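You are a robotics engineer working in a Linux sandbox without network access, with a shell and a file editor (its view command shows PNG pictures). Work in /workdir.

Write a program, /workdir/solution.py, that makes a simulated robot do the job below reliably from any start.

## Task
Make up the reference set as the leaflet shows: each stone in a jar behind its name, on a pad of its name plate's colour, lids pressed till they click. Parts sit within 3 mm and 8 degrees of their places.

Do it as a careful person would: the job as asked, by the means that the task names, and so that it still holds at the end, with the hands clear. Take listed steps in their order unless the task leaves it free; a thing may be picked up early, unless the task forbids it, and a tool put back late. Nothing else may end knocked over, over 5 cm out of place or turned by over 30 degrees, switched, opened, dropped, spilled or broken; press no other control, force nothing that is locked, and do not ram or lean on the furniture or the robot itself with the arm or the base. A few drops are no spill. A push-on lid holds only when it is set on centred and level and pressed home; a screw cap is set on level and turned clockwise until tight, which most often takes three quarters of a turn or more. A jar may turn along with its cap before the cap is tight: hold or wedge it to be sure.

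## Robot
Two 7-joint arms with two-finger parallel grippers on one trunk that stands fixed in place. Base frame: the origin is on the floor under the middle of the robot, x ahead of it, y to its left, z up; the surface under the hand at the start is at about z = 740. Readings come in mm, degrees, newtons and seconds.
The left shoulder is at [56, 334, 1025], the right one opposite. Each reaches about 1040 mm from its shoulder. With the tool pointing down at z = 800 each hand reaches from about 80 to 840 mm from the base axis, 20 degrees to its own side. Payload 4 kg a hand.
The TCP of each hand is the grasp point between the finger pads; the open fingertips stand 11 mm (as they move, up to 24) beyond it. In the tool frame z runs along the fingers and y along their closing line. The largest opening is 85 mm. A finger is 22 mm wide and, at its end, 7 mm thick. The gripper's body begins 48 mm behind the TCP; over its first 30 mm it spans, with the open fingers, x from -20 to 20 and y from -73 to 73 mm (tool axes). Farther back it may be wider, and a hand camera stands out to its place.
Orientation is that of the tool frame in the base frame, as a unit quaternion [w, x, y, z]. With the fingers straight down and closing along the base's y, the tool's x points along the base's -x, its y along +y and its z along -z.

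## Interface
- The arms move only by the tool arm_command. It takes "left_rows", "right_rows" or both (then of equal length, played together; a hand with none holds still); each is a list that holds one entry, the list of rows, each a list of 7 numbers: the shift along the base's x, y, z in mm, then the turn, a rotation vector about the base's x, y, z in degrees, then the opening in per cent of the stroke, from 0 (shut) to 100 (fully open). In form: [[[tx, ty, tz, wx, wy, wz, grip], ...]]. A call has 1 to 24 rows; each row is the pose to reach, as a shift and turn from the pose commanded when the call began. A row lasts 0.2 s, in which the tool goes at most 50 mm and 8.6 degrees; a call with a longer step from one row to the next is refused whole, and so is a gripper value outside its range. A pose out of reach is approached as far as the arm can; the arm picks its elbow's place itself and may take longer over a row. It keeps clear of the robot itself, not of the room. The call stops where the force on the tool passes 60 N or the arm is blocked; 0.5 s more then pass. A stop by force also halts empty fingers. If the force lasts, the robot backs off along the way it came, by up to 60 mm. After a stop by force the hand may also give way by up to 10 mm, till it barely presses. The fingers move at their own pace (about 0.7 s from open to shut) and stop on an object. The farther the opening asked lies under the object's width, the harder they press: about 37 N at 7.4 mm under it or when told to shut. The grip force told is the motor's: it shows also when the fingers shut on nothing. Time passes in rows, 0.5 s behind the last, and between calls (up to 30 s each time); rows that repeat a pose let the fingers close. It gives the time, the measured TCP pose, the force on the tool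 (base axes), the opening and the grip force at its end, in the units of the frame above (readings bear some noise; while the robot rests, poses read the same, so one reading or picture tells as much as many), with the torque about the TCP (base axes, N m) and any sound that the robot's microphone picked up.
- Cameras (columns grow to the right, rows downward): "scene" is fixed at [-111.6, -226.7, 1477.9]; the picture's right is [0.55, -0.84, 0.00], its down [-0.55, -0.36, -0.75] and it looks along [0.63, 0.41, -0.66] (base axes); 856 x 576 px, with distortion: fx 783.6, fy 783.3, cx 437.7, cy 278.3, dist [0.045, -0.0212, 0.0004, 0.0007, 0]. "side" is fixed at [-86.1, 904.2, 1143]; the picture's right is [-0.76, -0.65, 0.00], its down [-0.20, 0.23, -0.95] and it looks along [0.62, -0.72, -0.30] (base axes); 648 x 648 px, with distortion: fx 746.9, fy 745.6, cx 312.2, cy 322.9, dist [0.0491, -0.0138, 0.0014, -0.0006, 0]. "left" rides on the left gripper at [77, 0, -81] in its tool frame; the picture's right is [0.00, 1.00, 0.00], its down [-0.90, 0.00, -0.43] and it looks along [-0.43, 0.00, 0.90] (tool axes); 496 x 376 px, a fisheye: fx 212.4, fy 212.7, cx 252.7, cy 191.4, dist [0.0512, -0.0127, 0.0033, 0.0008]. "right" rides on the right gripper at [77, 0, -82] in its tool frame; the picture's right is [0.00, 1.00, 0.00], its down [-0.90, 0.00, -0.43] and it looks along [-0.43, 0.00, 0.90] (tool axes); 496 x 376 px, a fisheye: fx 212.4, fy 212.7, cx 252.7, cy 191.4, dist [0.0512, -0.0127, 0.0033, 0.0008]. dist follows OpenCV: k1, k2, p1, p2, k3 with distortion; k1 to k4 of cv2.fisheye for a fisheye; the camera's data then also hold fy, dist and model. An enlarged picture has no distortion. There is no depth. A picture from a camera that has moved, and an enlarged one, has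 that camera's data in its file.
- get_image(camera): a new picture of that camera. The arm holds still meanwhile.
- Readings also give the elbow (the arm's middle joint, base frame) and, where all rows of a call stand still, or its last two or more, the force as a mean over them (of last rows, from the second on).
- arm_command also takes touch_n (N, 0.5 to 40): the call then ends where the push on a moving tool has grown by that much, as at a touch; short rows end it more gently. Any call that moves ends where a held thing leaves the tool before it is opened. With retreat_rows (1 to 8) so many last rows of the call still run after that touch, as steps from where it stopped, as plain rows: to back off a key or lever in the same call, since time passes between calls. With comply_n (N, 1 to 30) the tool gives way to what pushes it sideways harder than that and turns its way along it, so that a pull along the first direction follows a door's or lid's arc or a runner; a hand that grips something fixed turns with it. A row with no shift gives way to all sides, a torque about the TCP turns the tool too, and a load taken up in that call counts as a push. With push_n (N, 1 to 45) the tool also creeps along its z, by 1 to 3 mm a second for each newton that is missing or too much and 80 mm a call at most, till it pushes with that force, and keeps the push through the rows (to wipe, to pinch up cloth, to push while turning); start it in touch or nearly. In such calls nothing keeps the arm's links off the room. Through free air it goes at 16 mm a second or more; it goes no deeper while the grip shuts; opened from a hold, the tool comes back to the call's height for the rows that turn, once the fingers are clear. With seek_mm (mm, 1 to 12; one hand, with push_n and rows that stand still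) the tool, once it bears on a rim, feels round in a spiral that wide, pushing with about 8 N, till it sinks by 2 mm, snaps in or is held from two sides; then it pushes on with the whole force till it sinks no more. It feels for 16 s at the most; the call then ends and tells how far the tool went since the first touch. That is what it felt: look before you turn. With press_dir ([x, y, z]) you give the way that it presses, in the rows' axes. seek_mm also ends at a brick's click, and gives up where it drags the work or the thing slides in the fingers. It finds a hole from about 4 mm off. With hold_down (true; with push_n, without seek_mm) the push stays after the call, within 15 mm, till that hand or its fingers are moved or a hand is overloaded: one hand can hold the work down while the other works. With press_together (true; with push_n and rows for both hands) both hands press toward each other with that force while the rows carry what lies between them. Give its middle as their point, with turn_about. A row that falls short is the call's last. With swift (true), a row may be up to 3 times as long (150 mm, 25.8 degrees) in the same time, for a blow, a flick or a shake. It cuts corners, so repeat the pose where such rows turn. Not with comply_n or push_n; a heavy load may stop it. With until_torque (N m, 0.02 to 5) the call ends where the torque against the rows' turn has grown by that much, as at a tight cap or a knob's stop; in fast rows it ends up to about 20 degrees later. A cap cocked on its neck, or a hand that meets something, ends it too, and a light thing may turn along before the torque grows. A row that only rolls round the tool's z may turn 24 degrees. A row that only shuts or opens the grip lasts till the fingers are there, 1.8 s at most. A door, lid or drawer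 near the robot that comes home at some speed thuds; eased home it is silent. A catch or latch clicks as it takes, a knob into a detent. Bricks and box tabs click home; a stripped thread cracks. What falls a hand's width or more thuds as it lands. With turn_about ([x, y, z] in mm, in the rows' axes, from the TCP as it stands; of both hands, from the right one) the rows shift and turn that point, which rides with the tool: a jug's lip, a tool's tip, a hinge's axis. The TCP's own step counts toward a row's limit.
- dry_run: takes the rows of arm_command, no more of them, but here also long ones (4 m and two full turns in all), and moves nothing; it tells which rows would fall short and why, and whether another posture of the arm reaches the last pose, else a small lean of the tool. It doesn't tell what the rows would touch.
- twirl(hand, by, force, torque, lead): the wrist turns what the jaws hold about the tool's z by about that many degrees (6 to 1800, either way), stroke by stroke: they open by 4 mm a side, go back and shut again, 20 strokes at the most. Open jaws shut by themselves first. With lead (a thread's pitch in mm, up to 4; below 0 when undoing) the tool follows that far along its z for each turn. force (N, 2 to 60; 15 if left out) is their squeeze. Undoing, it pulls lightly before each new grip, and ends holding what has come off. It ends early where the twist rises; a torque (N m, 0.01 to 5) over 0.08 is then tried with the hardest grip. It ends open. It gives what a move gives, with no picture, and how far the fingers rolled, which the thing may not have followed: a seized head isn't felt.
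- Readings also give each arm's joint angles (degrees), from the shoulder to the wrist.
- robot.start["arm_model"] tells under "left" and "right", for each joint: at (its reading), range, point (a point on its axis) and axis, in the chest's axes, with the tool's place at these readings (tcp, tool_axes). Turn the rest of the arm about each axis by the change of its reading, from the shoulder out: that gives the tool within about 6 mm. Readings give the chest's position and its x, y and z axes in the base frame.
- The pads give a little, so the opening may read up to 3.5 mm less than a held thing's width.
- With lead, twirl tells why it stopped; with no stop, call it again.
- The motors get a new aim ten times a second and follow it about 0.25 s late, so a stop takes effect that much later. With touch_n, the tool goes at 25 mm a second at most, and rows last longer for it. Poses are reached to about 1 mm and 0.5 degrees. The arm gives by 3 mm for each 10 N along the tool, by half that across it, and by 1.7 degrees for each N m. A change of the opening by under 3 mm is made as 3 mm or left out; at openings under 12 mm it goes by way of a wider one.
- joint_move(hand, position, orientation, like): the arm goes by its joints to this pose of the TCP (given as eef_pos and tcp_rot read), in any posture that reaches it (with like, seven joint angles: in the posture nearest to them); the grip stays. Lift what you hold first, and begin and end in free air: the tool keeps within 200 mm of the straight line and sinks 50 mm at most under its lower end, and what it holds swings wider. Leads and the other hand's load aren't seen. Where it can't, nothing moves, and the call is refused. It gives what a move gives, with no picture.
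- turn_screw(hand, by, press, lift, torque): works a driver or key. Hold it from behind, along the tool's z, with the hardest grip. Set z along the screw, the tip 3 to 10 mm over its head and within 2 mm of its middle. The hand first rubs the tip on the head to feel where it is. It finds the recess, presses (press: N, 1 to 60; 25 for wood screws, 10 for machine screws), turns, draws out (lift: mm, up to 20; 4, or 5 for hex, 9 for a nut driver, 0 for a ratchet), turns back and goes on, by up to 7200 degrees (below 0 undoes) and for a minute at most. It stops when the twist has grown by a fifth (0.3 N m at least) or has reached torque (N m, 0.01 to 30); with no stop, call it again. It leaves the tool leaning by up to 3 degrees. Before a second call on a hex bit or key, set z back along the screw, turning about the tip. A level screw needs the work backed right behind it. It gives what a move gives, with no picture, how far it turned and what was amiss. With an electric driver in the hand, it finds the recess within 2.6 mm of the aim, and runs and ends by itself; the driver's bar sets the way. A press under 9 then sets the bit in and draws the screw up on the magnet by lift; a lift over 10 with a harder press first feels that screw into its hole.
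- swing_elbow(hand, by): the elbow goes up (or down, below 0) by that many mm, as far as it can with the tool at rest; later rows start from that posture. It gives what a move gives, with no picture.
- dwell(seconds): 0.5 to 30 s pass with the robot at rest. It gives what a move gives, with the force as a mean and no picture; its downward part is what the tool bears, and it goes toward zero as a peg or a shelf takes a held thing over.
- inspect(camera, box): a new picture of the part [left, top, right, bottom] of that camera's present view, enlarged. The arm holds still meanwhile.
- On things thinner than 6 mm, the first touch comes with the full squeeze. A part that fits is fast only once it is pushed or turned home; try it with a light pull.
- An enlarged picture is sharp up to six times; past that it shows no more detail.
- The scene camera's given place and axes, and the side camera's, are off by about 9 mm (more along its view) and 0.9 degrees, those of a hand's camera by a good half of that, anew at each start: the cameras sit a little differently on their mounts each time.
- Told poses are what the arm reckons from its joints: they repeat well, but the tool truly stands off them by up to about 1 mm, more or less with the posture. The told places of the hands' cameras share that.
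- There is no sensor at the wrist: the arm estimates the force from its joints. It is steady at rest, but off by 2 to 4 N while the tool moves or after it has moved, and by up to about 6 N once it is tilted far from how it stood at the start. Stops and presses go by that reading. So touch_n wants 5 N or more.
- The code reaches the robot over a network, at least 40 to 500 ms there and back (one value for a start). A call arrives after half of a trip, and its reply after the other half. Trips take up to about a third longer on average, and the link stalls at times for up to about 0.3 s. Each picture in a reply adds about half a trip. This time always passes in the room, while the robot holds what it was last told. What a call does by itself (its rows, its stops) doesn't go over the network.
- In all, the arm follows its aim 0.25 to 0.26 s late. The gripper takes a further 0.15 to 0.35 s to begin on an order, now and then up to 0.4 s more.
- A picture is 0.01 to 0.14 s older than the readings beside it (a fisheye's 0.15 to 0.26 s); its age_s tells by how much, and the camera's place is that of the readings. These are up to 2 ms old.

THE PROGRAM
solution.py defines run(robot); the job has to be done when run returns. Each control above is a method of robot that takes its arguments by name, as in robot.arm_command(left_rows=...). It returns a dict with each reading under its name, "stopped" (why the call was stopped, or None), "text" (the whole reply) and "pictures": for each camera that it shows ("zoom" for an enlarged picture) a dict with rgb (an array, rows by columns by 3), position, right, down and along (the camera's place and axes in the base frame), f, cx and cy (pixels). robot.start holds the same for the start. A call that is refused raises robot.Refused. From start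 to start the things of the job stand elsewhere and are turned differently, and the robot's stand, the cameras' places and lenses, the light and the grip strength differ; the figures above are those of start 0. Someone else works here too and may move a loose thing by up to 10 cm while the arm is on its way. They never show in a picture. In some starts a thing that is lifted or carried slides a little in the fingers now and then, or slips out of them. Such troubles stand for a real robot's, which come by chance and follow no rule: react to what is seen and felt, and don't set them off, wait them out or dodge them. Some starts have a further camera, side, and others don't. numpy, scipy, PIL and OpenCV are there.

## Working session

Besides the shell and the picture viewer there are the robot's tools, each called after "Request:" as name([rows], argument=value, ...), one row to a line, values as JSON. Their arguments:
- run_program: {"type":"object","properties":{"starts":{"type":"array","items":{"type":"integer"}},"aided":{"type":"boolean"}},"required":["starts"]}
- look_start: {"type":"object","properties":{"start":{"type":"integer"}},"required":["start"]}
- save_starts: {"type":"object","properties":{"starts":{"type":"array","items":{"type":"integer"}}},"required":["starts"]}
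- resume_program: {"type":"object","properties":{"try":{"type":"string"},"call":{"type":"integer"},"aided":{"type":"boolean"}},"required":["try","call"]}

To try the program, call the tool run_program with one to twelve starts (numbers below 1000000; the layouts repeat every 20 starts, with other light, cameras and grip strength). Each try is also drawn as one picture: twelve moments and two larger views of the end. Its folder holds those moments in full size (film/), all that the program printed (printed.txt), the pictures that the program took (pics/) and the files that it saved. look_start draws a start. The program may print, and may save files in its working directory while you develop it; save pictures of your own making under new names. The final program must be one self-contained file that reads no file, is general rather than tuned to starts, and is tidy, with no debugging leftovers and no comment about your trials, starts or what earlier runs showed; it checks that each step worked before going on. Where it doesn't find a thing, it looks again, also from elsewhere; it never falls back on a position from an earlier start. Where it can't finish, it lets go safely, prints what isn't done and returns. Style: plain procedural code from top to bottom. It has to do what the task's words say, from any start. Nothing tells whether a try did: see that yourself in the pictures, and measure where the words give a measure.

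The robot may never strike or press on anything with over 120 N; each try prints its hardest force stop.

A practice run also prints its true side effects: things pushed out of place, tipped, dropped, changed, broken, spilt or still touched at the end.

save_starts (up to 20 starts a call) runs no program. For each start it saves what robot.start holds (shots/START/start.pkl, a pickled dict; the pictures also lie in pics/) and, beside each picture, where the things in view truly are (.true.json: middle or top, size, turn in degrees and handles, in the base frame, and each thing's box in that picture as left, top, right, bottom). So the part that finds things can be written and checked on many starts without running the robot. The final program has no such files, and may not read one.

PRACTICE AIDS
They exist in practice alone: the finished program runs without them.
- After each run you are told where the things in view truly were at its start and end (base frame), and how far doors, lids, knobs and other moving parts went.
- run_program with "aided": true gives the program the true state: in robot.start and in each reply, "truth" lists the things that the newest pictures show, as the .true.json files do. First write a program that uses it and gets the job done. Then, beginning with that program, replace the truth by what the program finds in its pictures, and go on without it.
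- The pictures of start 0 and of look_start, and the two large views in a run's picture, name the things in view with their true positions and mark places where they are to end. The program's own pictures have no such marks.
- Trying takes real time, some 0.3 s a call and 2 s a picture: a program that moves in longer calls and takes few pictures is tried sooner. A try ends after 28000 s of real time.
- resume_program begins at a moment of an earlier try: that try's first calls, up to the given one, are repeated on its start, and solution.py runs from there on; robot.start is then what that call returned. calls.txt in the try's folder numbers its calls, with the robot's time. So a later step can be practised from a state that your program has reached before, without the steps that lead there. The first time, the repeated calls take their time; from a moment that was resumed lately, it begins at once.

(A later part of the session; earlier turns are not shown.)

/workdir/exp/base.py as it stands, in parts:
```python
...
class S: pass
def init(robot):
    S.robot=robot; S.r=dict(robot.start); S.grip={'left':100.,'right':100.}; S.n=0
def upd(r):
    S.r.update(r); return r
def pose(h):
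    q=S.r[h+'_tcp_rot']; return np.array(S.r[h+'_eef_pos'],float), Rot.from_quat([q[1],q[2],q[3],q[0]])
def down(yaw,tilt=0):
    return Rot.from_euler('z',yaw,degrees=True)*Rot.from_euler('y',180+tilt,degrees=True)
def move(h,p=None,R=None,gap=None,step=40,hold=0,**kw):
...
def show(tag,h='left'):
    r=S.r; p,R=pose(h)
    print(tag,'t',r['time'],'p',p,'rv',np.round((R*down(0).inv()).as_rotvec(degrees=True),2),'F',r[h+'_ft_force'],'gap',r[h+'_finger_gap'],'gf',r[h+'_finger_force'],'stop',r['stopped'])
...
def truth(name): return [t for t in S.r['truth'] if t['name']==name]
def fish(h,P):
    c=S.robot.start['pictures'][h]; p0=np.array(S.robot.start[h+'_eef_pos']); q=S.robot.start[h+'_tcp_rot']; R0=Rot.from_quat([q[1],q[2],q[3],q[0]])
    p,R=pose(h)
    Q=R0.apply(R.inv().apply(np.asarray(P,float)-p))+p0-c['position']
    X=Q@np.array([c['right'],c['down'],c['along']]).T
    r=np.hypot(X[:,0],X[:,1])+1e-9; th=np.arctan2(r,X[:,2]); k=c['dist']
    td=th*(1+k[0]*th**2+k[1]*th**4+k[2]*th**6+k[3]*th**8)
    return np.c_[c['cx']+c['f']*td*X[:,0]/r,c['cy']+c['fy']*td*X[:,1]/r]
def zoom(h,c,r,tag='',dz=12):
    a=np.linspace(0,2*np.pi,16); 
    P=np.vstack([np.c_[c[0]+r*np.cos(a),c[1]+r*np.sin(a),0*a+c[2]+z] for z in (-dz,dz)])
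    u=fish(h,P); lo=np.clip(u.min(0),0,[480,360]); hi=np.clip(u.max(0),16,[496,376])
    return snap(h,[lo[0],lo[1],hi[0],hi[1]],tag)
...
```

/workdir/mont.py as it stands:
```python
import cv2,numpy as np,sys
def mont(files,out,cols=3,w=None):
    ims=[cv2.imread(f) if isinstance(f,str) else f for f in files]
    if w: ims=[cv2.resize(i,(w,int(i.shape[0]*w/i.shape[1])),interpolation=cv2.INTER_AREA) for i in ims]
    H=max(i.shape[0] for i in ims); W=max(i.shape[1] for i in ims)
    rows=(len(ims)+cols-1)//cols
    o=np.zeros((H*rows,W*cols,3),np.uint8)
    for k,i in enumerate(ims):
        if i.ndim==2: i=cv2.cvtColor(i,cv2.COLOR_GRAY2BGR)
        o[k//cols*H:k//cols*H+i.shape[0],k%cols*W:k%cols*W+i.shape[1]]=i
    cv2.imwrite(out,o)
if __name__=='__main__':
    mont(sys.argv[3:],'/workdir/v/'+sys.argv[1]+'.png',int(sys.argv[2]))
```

View /workdir/v/a.png

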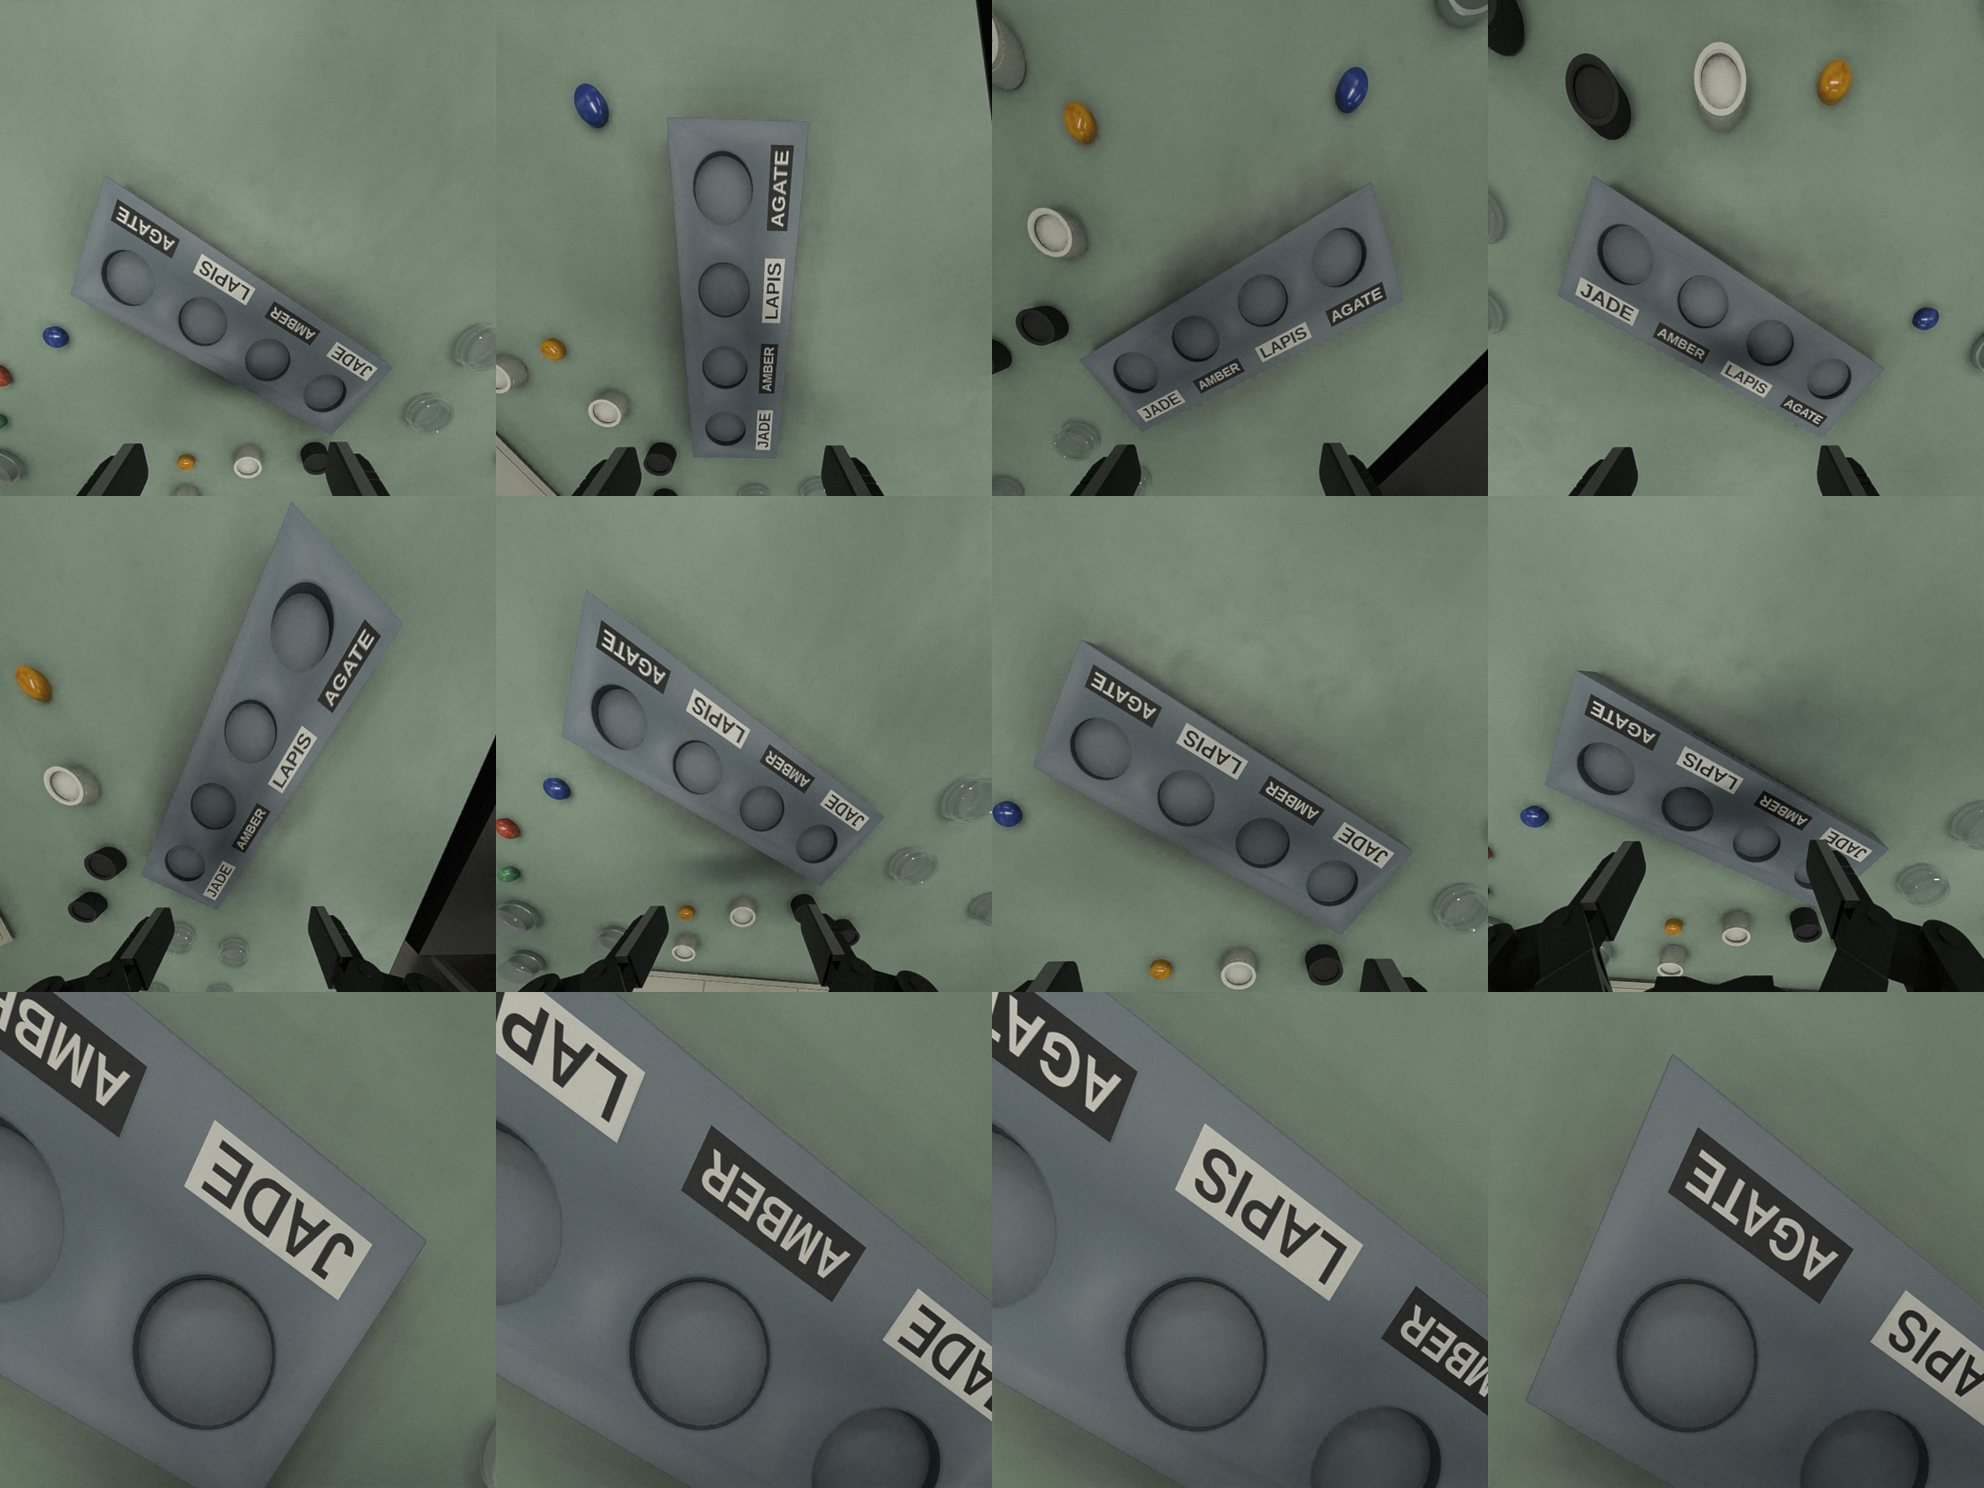

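```bash
cd /workdir; cat > exp/geo.py <<'E'
import numpy as np, cv2, pickle, glob
from scipy.spatial.transform import Rotation as Rot
from scipy.optimize import least_squares
from scipy import ndimage
def load(f):
    d=pickle.load(open(f,'rb')); p=d['pic']
    A=np.array([p['right'],p['down'],p['along']]); u,_,vt=np.linalg.svd(A)
    rgb=p['rgb'].astype(np.float32)
    return dict(rgb=rgb,A=u@vt,pos=np.array(p['position']),f=p['f'],cx=p['cx'],cy=p['cy'],d=d,name=f)
def cam(v,m):
    return Rot.from_rotvec(m[3:6],degrees=True).as_matrix()@v['A'], v['pos']+v['A'].T@m[:3]
OFF=[0,0]
def proj(v,m,P):
    A,c=cam(v,m); X=(P-c)@A.T
    return np.stack([v['cx']+OFF[0]+v['f']*X[...,0]/X[...,2],v['cy']+OFF[1]+v['f']*X[...,1]/X[...,2]],-1)
def samp(img,u):
    return ndimage.map_coordinates(img,[u[...,1],u[...,0]],order=1,mode='nearest')
def place(P,h):
    a=np.radians(h[2]); c,s=np.cos(a),np.sin(a)
    return np.c_[h[0]+c*P[:,0]-s*P[:,1],h[1]+s*P[:,0]+c*P[:,1],h[3]+P[:,2]]
def rect(cx,cy,w,h,z,step=2.):
    P=[];N=[]
    for s in(-1,1):
        for x in np.arange(-w/2+1.5,w/2-1,step): P.append([cx+x,cy+s*h/2,z]);N.append([0,s,0])
        for y in np.arange(-h/2+1.5,h/2-1,step): P.append([cx+s*w/2,cy+y,z]);N.append([s,0,0])
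    return np.array(P),np.array(N,float)
def circ(cx,cy,r,z,n=60):
    a=np.arange(n)*2*np.pi/n; N=np.c_[np.cos(a),np.sin(a),0*a]
    return N*r+[cx,cy,z],N
def normals(v,m,P,N):
    T=np.cross([0,0,1.],N); u=proj(v,m,P); t=proj(v,m,P+.1*T)-u; n=np.c_[t[:,1],-t[:,0]]; n/=np.linalg.norm(n,axis=1)[:,None]
    d=proj(v,m,P+.1*N)-u; s=(d*n).sum(1); return u,n*np.sign(s)[:,None],np.abs(s)*10
def edges(img,u,n,w,pol):
    s=np.linspace(-1,1,41)[None]*w[:,None]
    q=u[:,None]+s[...,None]*n[:,None]
    g=samp(img,q+.6*n[:,None])-samp(img,q-.6*n[:,None])
    g=np.where(pol[:,None]==0,np.abs(g),g*pol[:,None])
    k=np.clip(g.argmax(1),1,39); i=np.arange(len(u))
    top=g[i,k]; ww=np.clip(g-.5*top[:,None],0,None)*(np.abs(s-s[i,k][:,None])<2.)
    e=(ww*s).sum(1)/(ww.sum(1)+1e-9)
    ok=(u>3).all(1)&(u<img.shape[0]-4).all(1)&(k>1)&(k<39)
    return u+e[:,None]*n,top*ok
E
cat > exp/cal1.py <<'E'
from geo import *
import geo
V=[load(f) for f in sorted(glob.glob('../runs/004_start0/s*.pkl'))[:13]]
for v in V:
    v['L']=cv2.GaussianBlur(np.log(v['rgb'].mean(2)+10),(0,0),.7)
    v['C']=cv2.GaussianBlur(np.log((v['rgb'][...,2]+10)/(v['rgb'][...,1]+10)),(0,0),.7)
def model(g):
    out=[]
    for k,x in enumerate((-1.5,-.5,.5,1.5)):
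        P,N=rect(x*66,g[0],48,15,25+g[3]); P=P+N*np.where(N[:,:1]!=0,g[1],g[2]); out.append((P,N,'L',[-1,1][k%2],'plate'))
        P,N=circ(x*66,g[4],g[5],25); out.append((P,N,'L',1,'pocket'))
    P,N=rect(0,0,270,90,25,3); out.append((P,N,'C',-1,'out'))
    return out
g=np.array([-29,0,0,.3,10,21.]); m=np.array([5.,0,0,0,0,0]); h=np.array([422,216,-122,740.])
for w in (6,4,2,1,.7,.7):
    obs=[]
    for v in V:
        for j,(P,N,ch,pol,kind) in enumerate(model(g)):
            if w>3 and kind=='pocket': continue
            Pw=place(P,h); Nw=place(N,[0,0,h[2],0]); u,n,sc=normals(v,m,Pw,Nw)
            e,s=edges(v[ch],u,n,np.maximum(w*sc,2.5),np.full(len(u),pol)); ok=s>(.08 if ch=='L' else .03)
            face=((cam(v,m)[1]-Pw)*Nw).sum(1)
            if kind=='out': ok&=face<0
            if kind=='pocket': ok&=face<-15
            obs.append((v,j,ok,e,n))
    def res(x,sep=False):
        M=model(x[10:16] if w<3 else g); geo.OFF[:]=x[16:18]*0
        r=[((proj(v,x[:6],place(M[j][0],x[6:10]))-e)*n).sum(1)[ok] for v,j,ok,e,n in obs]
        return r if sep else np.concatenate(r)
    s=least_squares(res,np.r_[m,h,g,0,0],loss='soft_l1',f_scale=.5); m,h,g=s.x[:6],s.x[6:10],s.x[10:16]
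    print(w,np.round(m,2),np.round(h,2),np.round(g,2),np.median(np.abs(s.fun)))
for v in V:
    ob=[o for o in obs if o[0] is v]; M=model(g)
    f=lambda x:np.concatenate([((proj(v,m,place(M[j][0],x))-e)*n).sum(1)[ok] for v,j,ok,e,n in ob])
    s=least_squares(f,h,loss='soft_l1',f_scale=.5); print(v['name'][-10:],np.round(s.x-h,2),np.median(np.abs(s.fun)).round(2))
pickle.dump((m,h,g),open('cal0.pkl','wb'))
E
cd exp; time python3 cal1.py
```

```text
6 [  3.63 -61.89 132.85  -1.26  -0.67  -0.31] [ 422.32  216.54 -122.09  591.64] [-29.    0.    0.    0.3  10.   21. ] 1.4383872212911404
4 [  6.13 -20.73  35.47  -0.56  -0.18  -0.47] [ 422.73  216.35 -121.74  696.79] [-29.    0.    0.    0.3  10.   21. ] 0.2586941562076194
2 [ 6.56 -0.24 -9.53 -0.37 -0.1  -0.38] [ 422.78  216.39 -121.59  746.  ] [-2.907e+01 -4.000e-02 -1.000e-02  7.500e-01  9.890e+00  2.038e+01] 0.20696522695145686
1 [ 6.56 -0.38 -9.26 -0.37 -0.1  -0.38] [ 422.78  216.39 -121.59  745.71] [-2.907e+01 -4.000e-02 -1.000e-02  7.500e-01  9.900e+00  2.038e+01] 0.20824085698141043
0.7 [ 6.56 -0.37 -9.27 -0.37 -0.1  -0.38] [ 422.78  216.39 -121.59  745.72] [-2.907e+01 -4.000e-02 -1.000e-02  7.500e-01  9.900e+00  2.038e+01] 0.20816208419920326
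0.7 [ 6.56 -0.37 -9.27 -0.37 -0.1  -0.38] [ 422.78  216.39 -121.59  745.72] [-2.907e+01 -4.000e-02 -1.000e-02  7.500e-01  9.900e+00  2.038e+01] 0.2081661236216646
/s01_H.pkl [ 0.06 -0.1  -0.   -0.2 ] 0.18
/s02_H.pkl [ 0.13 -0.16 -0.07  0.07] 0.18
/s03_H.pkl [-0.04 -0.01 -0.1  -0.15] 0.19
/s04_H.pkl [-0.05 -0.03 -0.04 -0.11] 0.17
/s05_H.pkl [-0.09  0.   -0.01 -0.23] 0.18
/s06_H.pkl [-0.03 -0.09  0.07  0.02] 0.18
/s07_H.pkl [-0.08  0.12 -0.01  0.26] 0.16
/s08_H.pkl [ 0.06 -0.03 -0.03  0.05] 0.21
s09_pk.pkl [-0.05 -0.21  0.01  0.24] 0.17
s10_pk.pkl [0.22 0.33 0.02 0.02] 0.18
s11_pk.pkl [0.1  0.32 0.02 0.25] 0.18
s12_pk.pkl [ 0.03 -0.33 -0.04 -0.25] 0.19
s13_pk.pkl [ 0.1   0.17 -0.03 -0.02] 0.24
real	0m5.623s
user	0m9.973s
sys	0m0.128s
```

```bash
cd /workdir/exp; cat > prof.py <<'E'
from geo import *
from mont import mont
m,h,g=pickle.load(open('cal0.pkl','rb'))
F=sorted(glob.glob('../runs/004_start0/s*.pkl'))
V=[load(f) for f in F]
m[:3]+=V[0]['A']@np.array([0,0,740-h[3]]); h[3]=740; print(m)
for v in V: v['L']=cv2.GaussianBlur(np.log(v['rgb'].mean(2)+10),(0,0),.8); v['gx']=cv2.Sobel(v['L'],-1,1,0)/8; v['gy']=cv2.Sobel(v['L'],-1,0,1)/8
def sc(v,c,r,z):
    P,N=circ(c[0],c[1],r,740+z,120); u,n,s=normals(v,m,P,N)
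    g=samp(v['gx'],u)*n[:,0]+samp(v['gy'],u)*n[:,1]
    return np.tanh(np.abs(g)/.012).mean()
outs=[]
pk=place(np.array([[99,10,0.]]),h)[0]
for name,ids,c,rs in [('jar',[13,14,15],[441,443],[(22.5,14),(20,22),(17,22)]),('pad',[16,17,18],[573,298],[(16,22),(12,22)]),('lid',[19,20,21],[400,-41],[(23,24),(23,7)]),('pocket',[10,11,12],pk[:2],[(20.4,25)])]:
    vs=[V[i] for i in ids]
    # centre from the top view: best concentric symmetry
    v=vs[0] if name!='pocket' else vs[1]
    best=max(((sum(sc(v,(c[0]+dx,c[1]+dy),r,rs[0][1])**3 for r in np.arange(rs[0][0]-3,rs[0][0]+1,.15)),dx,dy) for dx in np.arange(-1.5,1.6,.25) for dy in np.arange(-1.5,1.6,.25)))
    c=(c[0]+best[1],c[1]+best[2]); print(name,c)
    R=np.arange(10,25,.1); Z=np.arange(-2,28,.2)
    M=np.array([[[sc(v,c,r,z) for v in vs] for r in R] for z in Z])
    T=M.mean(2); mx=(T==ndimage.maximum_filter(T,(7,5)))
    pk_=sorted([(T[i,j].round(2),R[j].round(1),Z[i].round(1)) for i,j in zip(*np.nonzero(mx))],reverse=True)[:14]
    print([tuple(float(x) for x in p) for p in pk_])
    outs.append(cv2.resize(np.clip(M[::-1]*300,0,255).astype(np.uint8),(450,900)))
mont(outs,'../v/a.png',4)
E
cp ../mont.py .; time python3 prof.py
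```

```text
[ 6.56264683 -2.8439154  -4.11268803 -0.37172365 -0.10223277 -0.37997648]
jar (np.float64(441.75), np.float64(443.0))
[(0.8, 20.1, 16.4), (0.79, 19.9, 4.6), (0.77, 20.3, 1.0), (0.76, 22.6, 13.8), (0.74, 23.0, 11.8), (0.74, 16.6, 21.6), (0.73, 22.5, 16.2), (0.73, 20.9, 15.2), (0.73, 19.7, 21.6), (0.72, 20.5, 14.8), (0.71, 20.3, 13.8), (0.71, 19.9, -0.2), (0.71, 19.4, 22.6), (0.71, 19.4, 5.6)]
pad (np.float64(573.75), np.float64(299.0))
[(0.97, 15.9, 22.4), (0.91, 12.0, 21.6), (0.86, 11.8, 18.8), (0.84, 16.1, 18.6), (0.82, 13.0, 22.6), (0.79, 12.4, 14.8), (0.77, 11.7, 23.8), (0.74, 13.2, 19.8), (0.74, 11.2, 26.0), (0.72, 16.6, 15.4), (0.72, 16.5, 16.6), (0.72, 14.8, -0.4), (0.71, 14.1, -1.4), (0.71, 13.4, 17.4)]
lid (np.float64(400.75), np.float64(-40.25))
[(0.93, 20.4, 8.6), (0.84, 22.8, 21.6), (0.83, 23.1, 21.4), (0.82, 22.9, 8.6), (0.75, 23.0, 23.2), (0.74, 23.9, 2.4), (0.73, 22.0, 24.2), (0.71, 20.4, 20.8), (0.68, 22.5, -2.0), (0.67, 23.6, 1.0), (0.67, 22.4, -0.8), (0.66, 22.2, 11.8), (0.64, 21.9, -0.6), (0.64, 20.5, 10.8)]
pocket (np.float64(379.18682476201826), np.float64(126.8215369346763))
[(0.86, 20.7, 24.2), (0.82, 19.7, 26.8), (0.8, 19.7, 18.4), (0.8, 19.2, 26.2), (0.79, 18.6, 27.8), (0.78, 20.6, 22.2), (0.77, 19.6, 22.0), (0.77, 18.6, 20.4), (0.75, 19.2, 24.2), (0.75, 19.2, 21.0), (0.74, 19.0, 17.0), (0.73, 20.2, 21.0), (0.71, 20.8, 16.8), (0.68, 21.8, 15.8)]
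real	0m41.462s
user	0m41.358s
sys	0m0.280s
```

View /workdir/v/a.png

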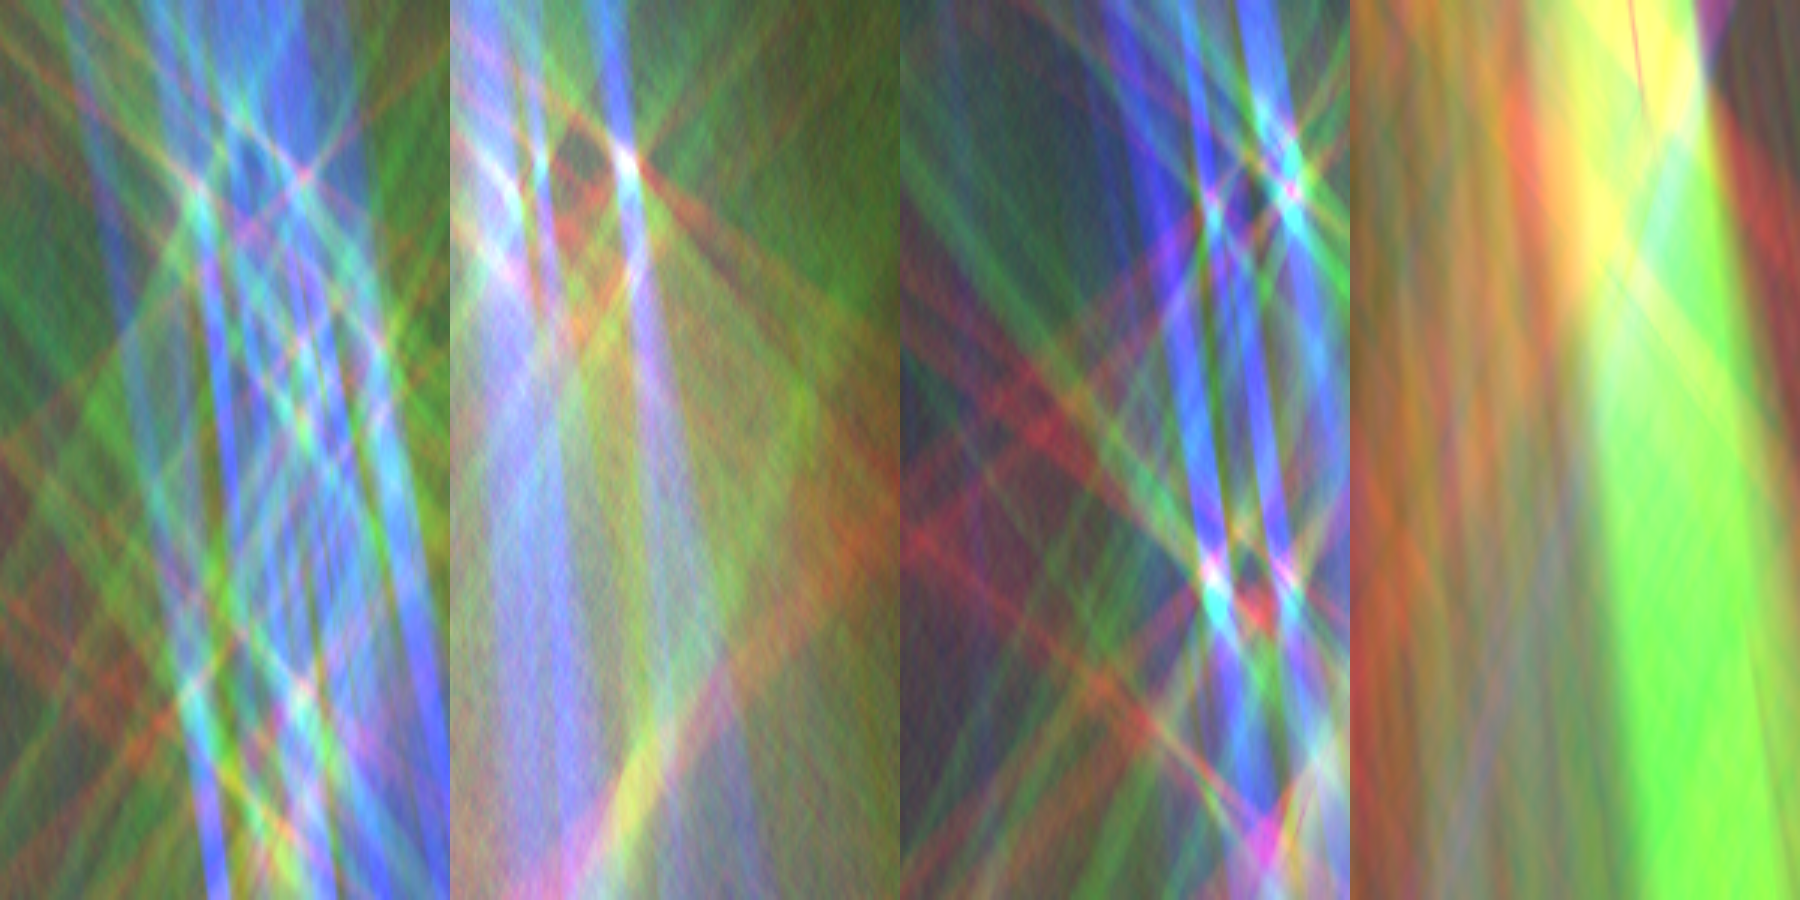

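```bash
cd /workdir; cat > exp/e3.py <<'E'
GAP=[0,8.8,16.3,20.4,32.5,40.5,45.2,55.3,70.4,85.2]; TIP=[24.2,24.4,24.3,24.2,23.4,22.6,22,20.2,16.4,10.9]
def tip(g): return np.interp(g,GAP,TIP)
def near(name,c):
    return min([t for t in S.r['truth'] if name in t['name']],key=lambda t:np.hypot(t['centre'][0]-c[0],t['centre'][1]-c[1]))
def tr(name,c):
    t=near(name,c); print('      truth',t['name'],t['centre'],t['yaw'],t['tilt'])
def pocket(k):
    t=truth('jar holder')[0]; a=np.radians(t['yaw']); ex=np.array([np.cos(a),np.sin(a)]); ey=np.array([-ex[1],ex[0]])
    return np.array(t['centre'][:2])+(k-1.5)*66*ex+10*ey,t['yaw']
def extra(r):
    print('      text:',[l for l in r['text'].split('\n') if not l.startswith(('left_','right_','chest','time','left joints'))])
def job(name,c,k,width,tipz,seat,yaw=0,yaw2=None,off=(0,0),push=8,squeeze=8):
    h='left'
    c=near(name,c)['centre']; print('==',name,c,k)
    move(h,[c[0],c[1],830],down(yaw),gap=width+14); c=near(name,c)['centre']
    z=740+tipz+tip(width)
    move(h,[c[0],c[1],z+15],down(yaw)); move(h,[c[0],c[1],z],down(yaw),step=5); show('at')
    move(h,gap=width-squeeze); show('grip')
    move(h,[c[0],c[1],830]); show('lift'); tr(name,c)
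    p,a=pocket(k); yaw2=(a+20)%180-20
    move(h,[p[0],p[1],830],down(yaw2)); p,a=pocket(k); p=p+off; show('over'); tr(name,p)
    zoom(h,[*pose(h)[0]-[0,0,25]],34,'_held')
    zs=740+seat+tipz+tip(width)
    move(h,[p[0],p[1],zs+20],down(yaw2)); show('near'); print('      want',p.round(1),zs)
    r=move(h,pose(h)[0]-[0,0,22],step=2,touch_n=5); show('touch'); tr(name,p); extra(r)
    r=upd(S.robot.arm_command(left_rows=[[[0,0,0,0,0,0,S.grip[h]]]*2],push_n=push,seek_mm=3)); show('seek'); extra(r); tr(name,p)
    r=move(h,gap=width+8); show('open'); extra(r)
    move(h,[p[0],p[1],830]); tr(name,p)
    zoom(h,[p[0],p[1],780],34,'_done')
    return p
def run(robot):
    init(robot)
    move('right',[350,-450,1000])
    job('gem',(441,443),0,40,17,17)
    job('gem',(514,413),1,45,10,17)
    job('gem',(469,545),2,40,17,17,off=(1.5,0))
    job('gem',(577,540),3,45,10,17,off=(1.5,0))
    job('pad',(577,220),0,32,12,21.5)
    job('pad',(573,298),1,32,15,21.5,off=(1.5,0))
    job('pad',(640,138),2,32,12,21.5,off=(0,1.5))
    job('jade',(525,-59),0,17,4,40,yaw=122)
    job('amber',(584,145),1,19,4,40,yaw=90)
    job('lapis',(430,38),2,20,4,40,yaw=0)
    job('lid',(400,-41),0,46,10,33,push=40)
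    job('lid',(588,-79),1,46,10,33,push=40,off=(1.5,0))
E
cat exp/base.py exp/e3.py > solution.py
```

```text
(no output)
```

Request:
run_program(starts=[0], aided=true)

```text
start 0: the program ran to its end; ended at 395 s after 157 calls; force stops 0; side effects: none; picture: runs/005_start0/film.png
truly, at the start (base frame, mm): jar holder middle [422.0, 216.0, 752.0], turned -122.0 degrees; gem jar middle [441.0, 443.0, 751.0], turned -95.0 degrees; jar pad middle [577.0, 220.0, 751.0], turned 5.0 degrees; jade stone middle [525.0, -59.0, 746.0], turned -58.0 degrees; gem jar middle [469.0, 545.0, 751.0], turned -93.0 degrees; jar pad middle [615.0, 357.0, 751.0], turned -90.0 degrees; amber stone middle [584.0, 145.0, 746.0], turned 90.0 degrees; gem jar middle [514.0, 413.0, 751.0], turned -88.0 degrees; jar pad middle [640.0, 138.0, 751.0], turned -22.0 degrees; lapis stone middle [430.0, 38.0, 745.0], turned -47.0 degrees; gem jar middle [577.0, 540.0, 751.0], turned -103.0 degrees; jar pad middle [573.0, 298.0, 751.0], turned -121.0 degrees; agate stone middle [470.0, -31.0, 746.0], turned 6.0 degrees; jar lid middle [400.0, -41.0, 752.0], turned -128.0 degrees; jar lid middle [680.0, -113.0, 752.0], turned -65.0 degrees; jar lid middle [588.0, -79.0, 752.0], turned -84.0 degrees
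truly, at the end (base frame, mm): jar holder middle [421.0, 217.0, 752.0], turned -121.0 degrees; gem jar middle [480.0, 297.0, 767.0], turned -15.0 degrees; jar pad middle [480.0, 297.0, 771.0], turned 86.0 degrees; jade stone middle [526.0, -60.0, 746.0], turned -53.0 degrees; gem jar middle [412.0, 183.0, 767.0], turned -29.0 degrees; jar pad middle [615.0, 357.0, 751.0], turned -90.0 degrees; amber stone middle [447.0, 241.0, 784.0], turned 68.0 degrees; gem jar middle [446.0, 240.0, 767.0], turned -25.0 degrees; jar pad middle [411.0, 182.0, 771.0], turned 55.0 degrees; lapis stone middle [431.0, 38.0, 745.0], turned -45.0 degrees; gem jar middle [378.0, 126.0, 767.0], turned -44.0 degrees; jar pad middle [445.0, 240.0, 771.0], turned -58.0 degrees; agate stone middle [470.0, -31.0, 746.0], turned 6.0 degrees; jar lid middle [479.0, 297.0, 785.0], turned -64.0 degrees; jar lid middle [680.0, -113.0, 752.0], turned -65.0 degrees; jar lid middle [446.0, 240.0, 784.0], turned -21.0 degrees
ow's line, as far along as the tool got
      truth jar lid [481.0, 296.0, 785.0] -65.0 0
      text: ["stopped in row 11 (left hand): the force on the tool changed by as much as was asked; the commanded pose now lies on the row's line, as far along as the tool got"]
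seek t 358.1 p [478.7 296.9 804. ] rv [-0.72 -0.48 59.9 ] F [2.7, -2.5, 9.6] gap 45.2 gf 35.4 stop None
      text: ['the left tool went since the first touch: [-2.4, 1.6, 0.1]']
      truth jar lid [479.0, 297.0, 785.0] -64.0 1
open t 360.6 p [478.9 296.8 804.4] rv [-0.6  -0.36 59.9 ] F [-1.0, 1.6, 1.4] gap 54.4 gf 0.1 stop None
      text: []
      truth jar lid [479.0, 297.0, 785.0] -64.0 0
== lid [588.0, -79.0, 752.0] 1
at t 369.7 p [588.1 -79.9 771.5] rv [-0.23  0.11  0.23] F [-0.3, 2.0, 1.1] gap 60.4 gf 0.1 stop None
grip t 372.0 p [587.9 -79.9 771.9] rv [-0.23  0.11  0.23] F [-0.4, 2.0, 0.8] gap 45.6 gf 36.0 stop None
lift t 373.5 p [587.5 -79.3 830.5] rv [0.11 0.11 0.23] F [0.8, 0.7, 0.0] gap 45.6 gf 35.7 stop None
      truth jar lid [588.0, -79.0, 810.0] -83.0 0
over t 376.4 p [446.6 240.6 829.7] rv [ 0.12 -0.24 58.98] F [0.6, 0.8, 1.0] gap 45.6 gf 36.1 stop None
      truth jar lid [447.0, 241.0, 810.0] -25.0 0
near t 378.2 p [448.5 239.7 824.4] rv [-0.36  0.24 58.92] F [-0.5, 1.2, 1.2] gap 45.6 gf 36.1 stop None
      want [448.1 240.1] 804.8574257425743
touch t 381.5 p [447.7 240.2 805.7] rv [-0.36  0.12 58.92] F [0.0, 0.3, 3.9] gap 45.6 gf 35.6 stop stopped in row 11 (left hand): the force on the tool changed by as much as was asked; the commanded pose now lies on the row's line, as far along as the tool got
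      truth jar lid [448.0, 241.0, 786.0] -24.0 2
      text: ["stopped in row 11 (left hand): the force on the tool changed by as much as was asked; the commanded pose now lies on the row's line, as far along as the tool got"]
seek t 390.9 p [445.  238.6 799.9] rv [-1.08 -0.72 57.8 ] F [0.1, 2.2, 1.8] gap 45.2 gf 35.2 stop stopped in row 2 (left hand): it sank and bears again, or is held from two sides; the commanded pose is now the measured one
      text: ['the left tool went since the first touch: [-3.0, -1.3, -5.0]', 'heard: snap', 'stopped in row 2 (left hand): it sank and bears again, or is held from two sides; the commanded pose is now the measured one']
      truth jar lid [446.0, 239.0, 784.0] -21.0 1
open t 392.6 p [444.9 238.8 799.9] rv [-1.08 -0.72 57.8 ] F [0.2, 2.3, 1.3] gap 54.4 gf 0.0 stop None
      text: []
      truth jar lid [446.0, 240.0, 784.0] -21.0 0
```

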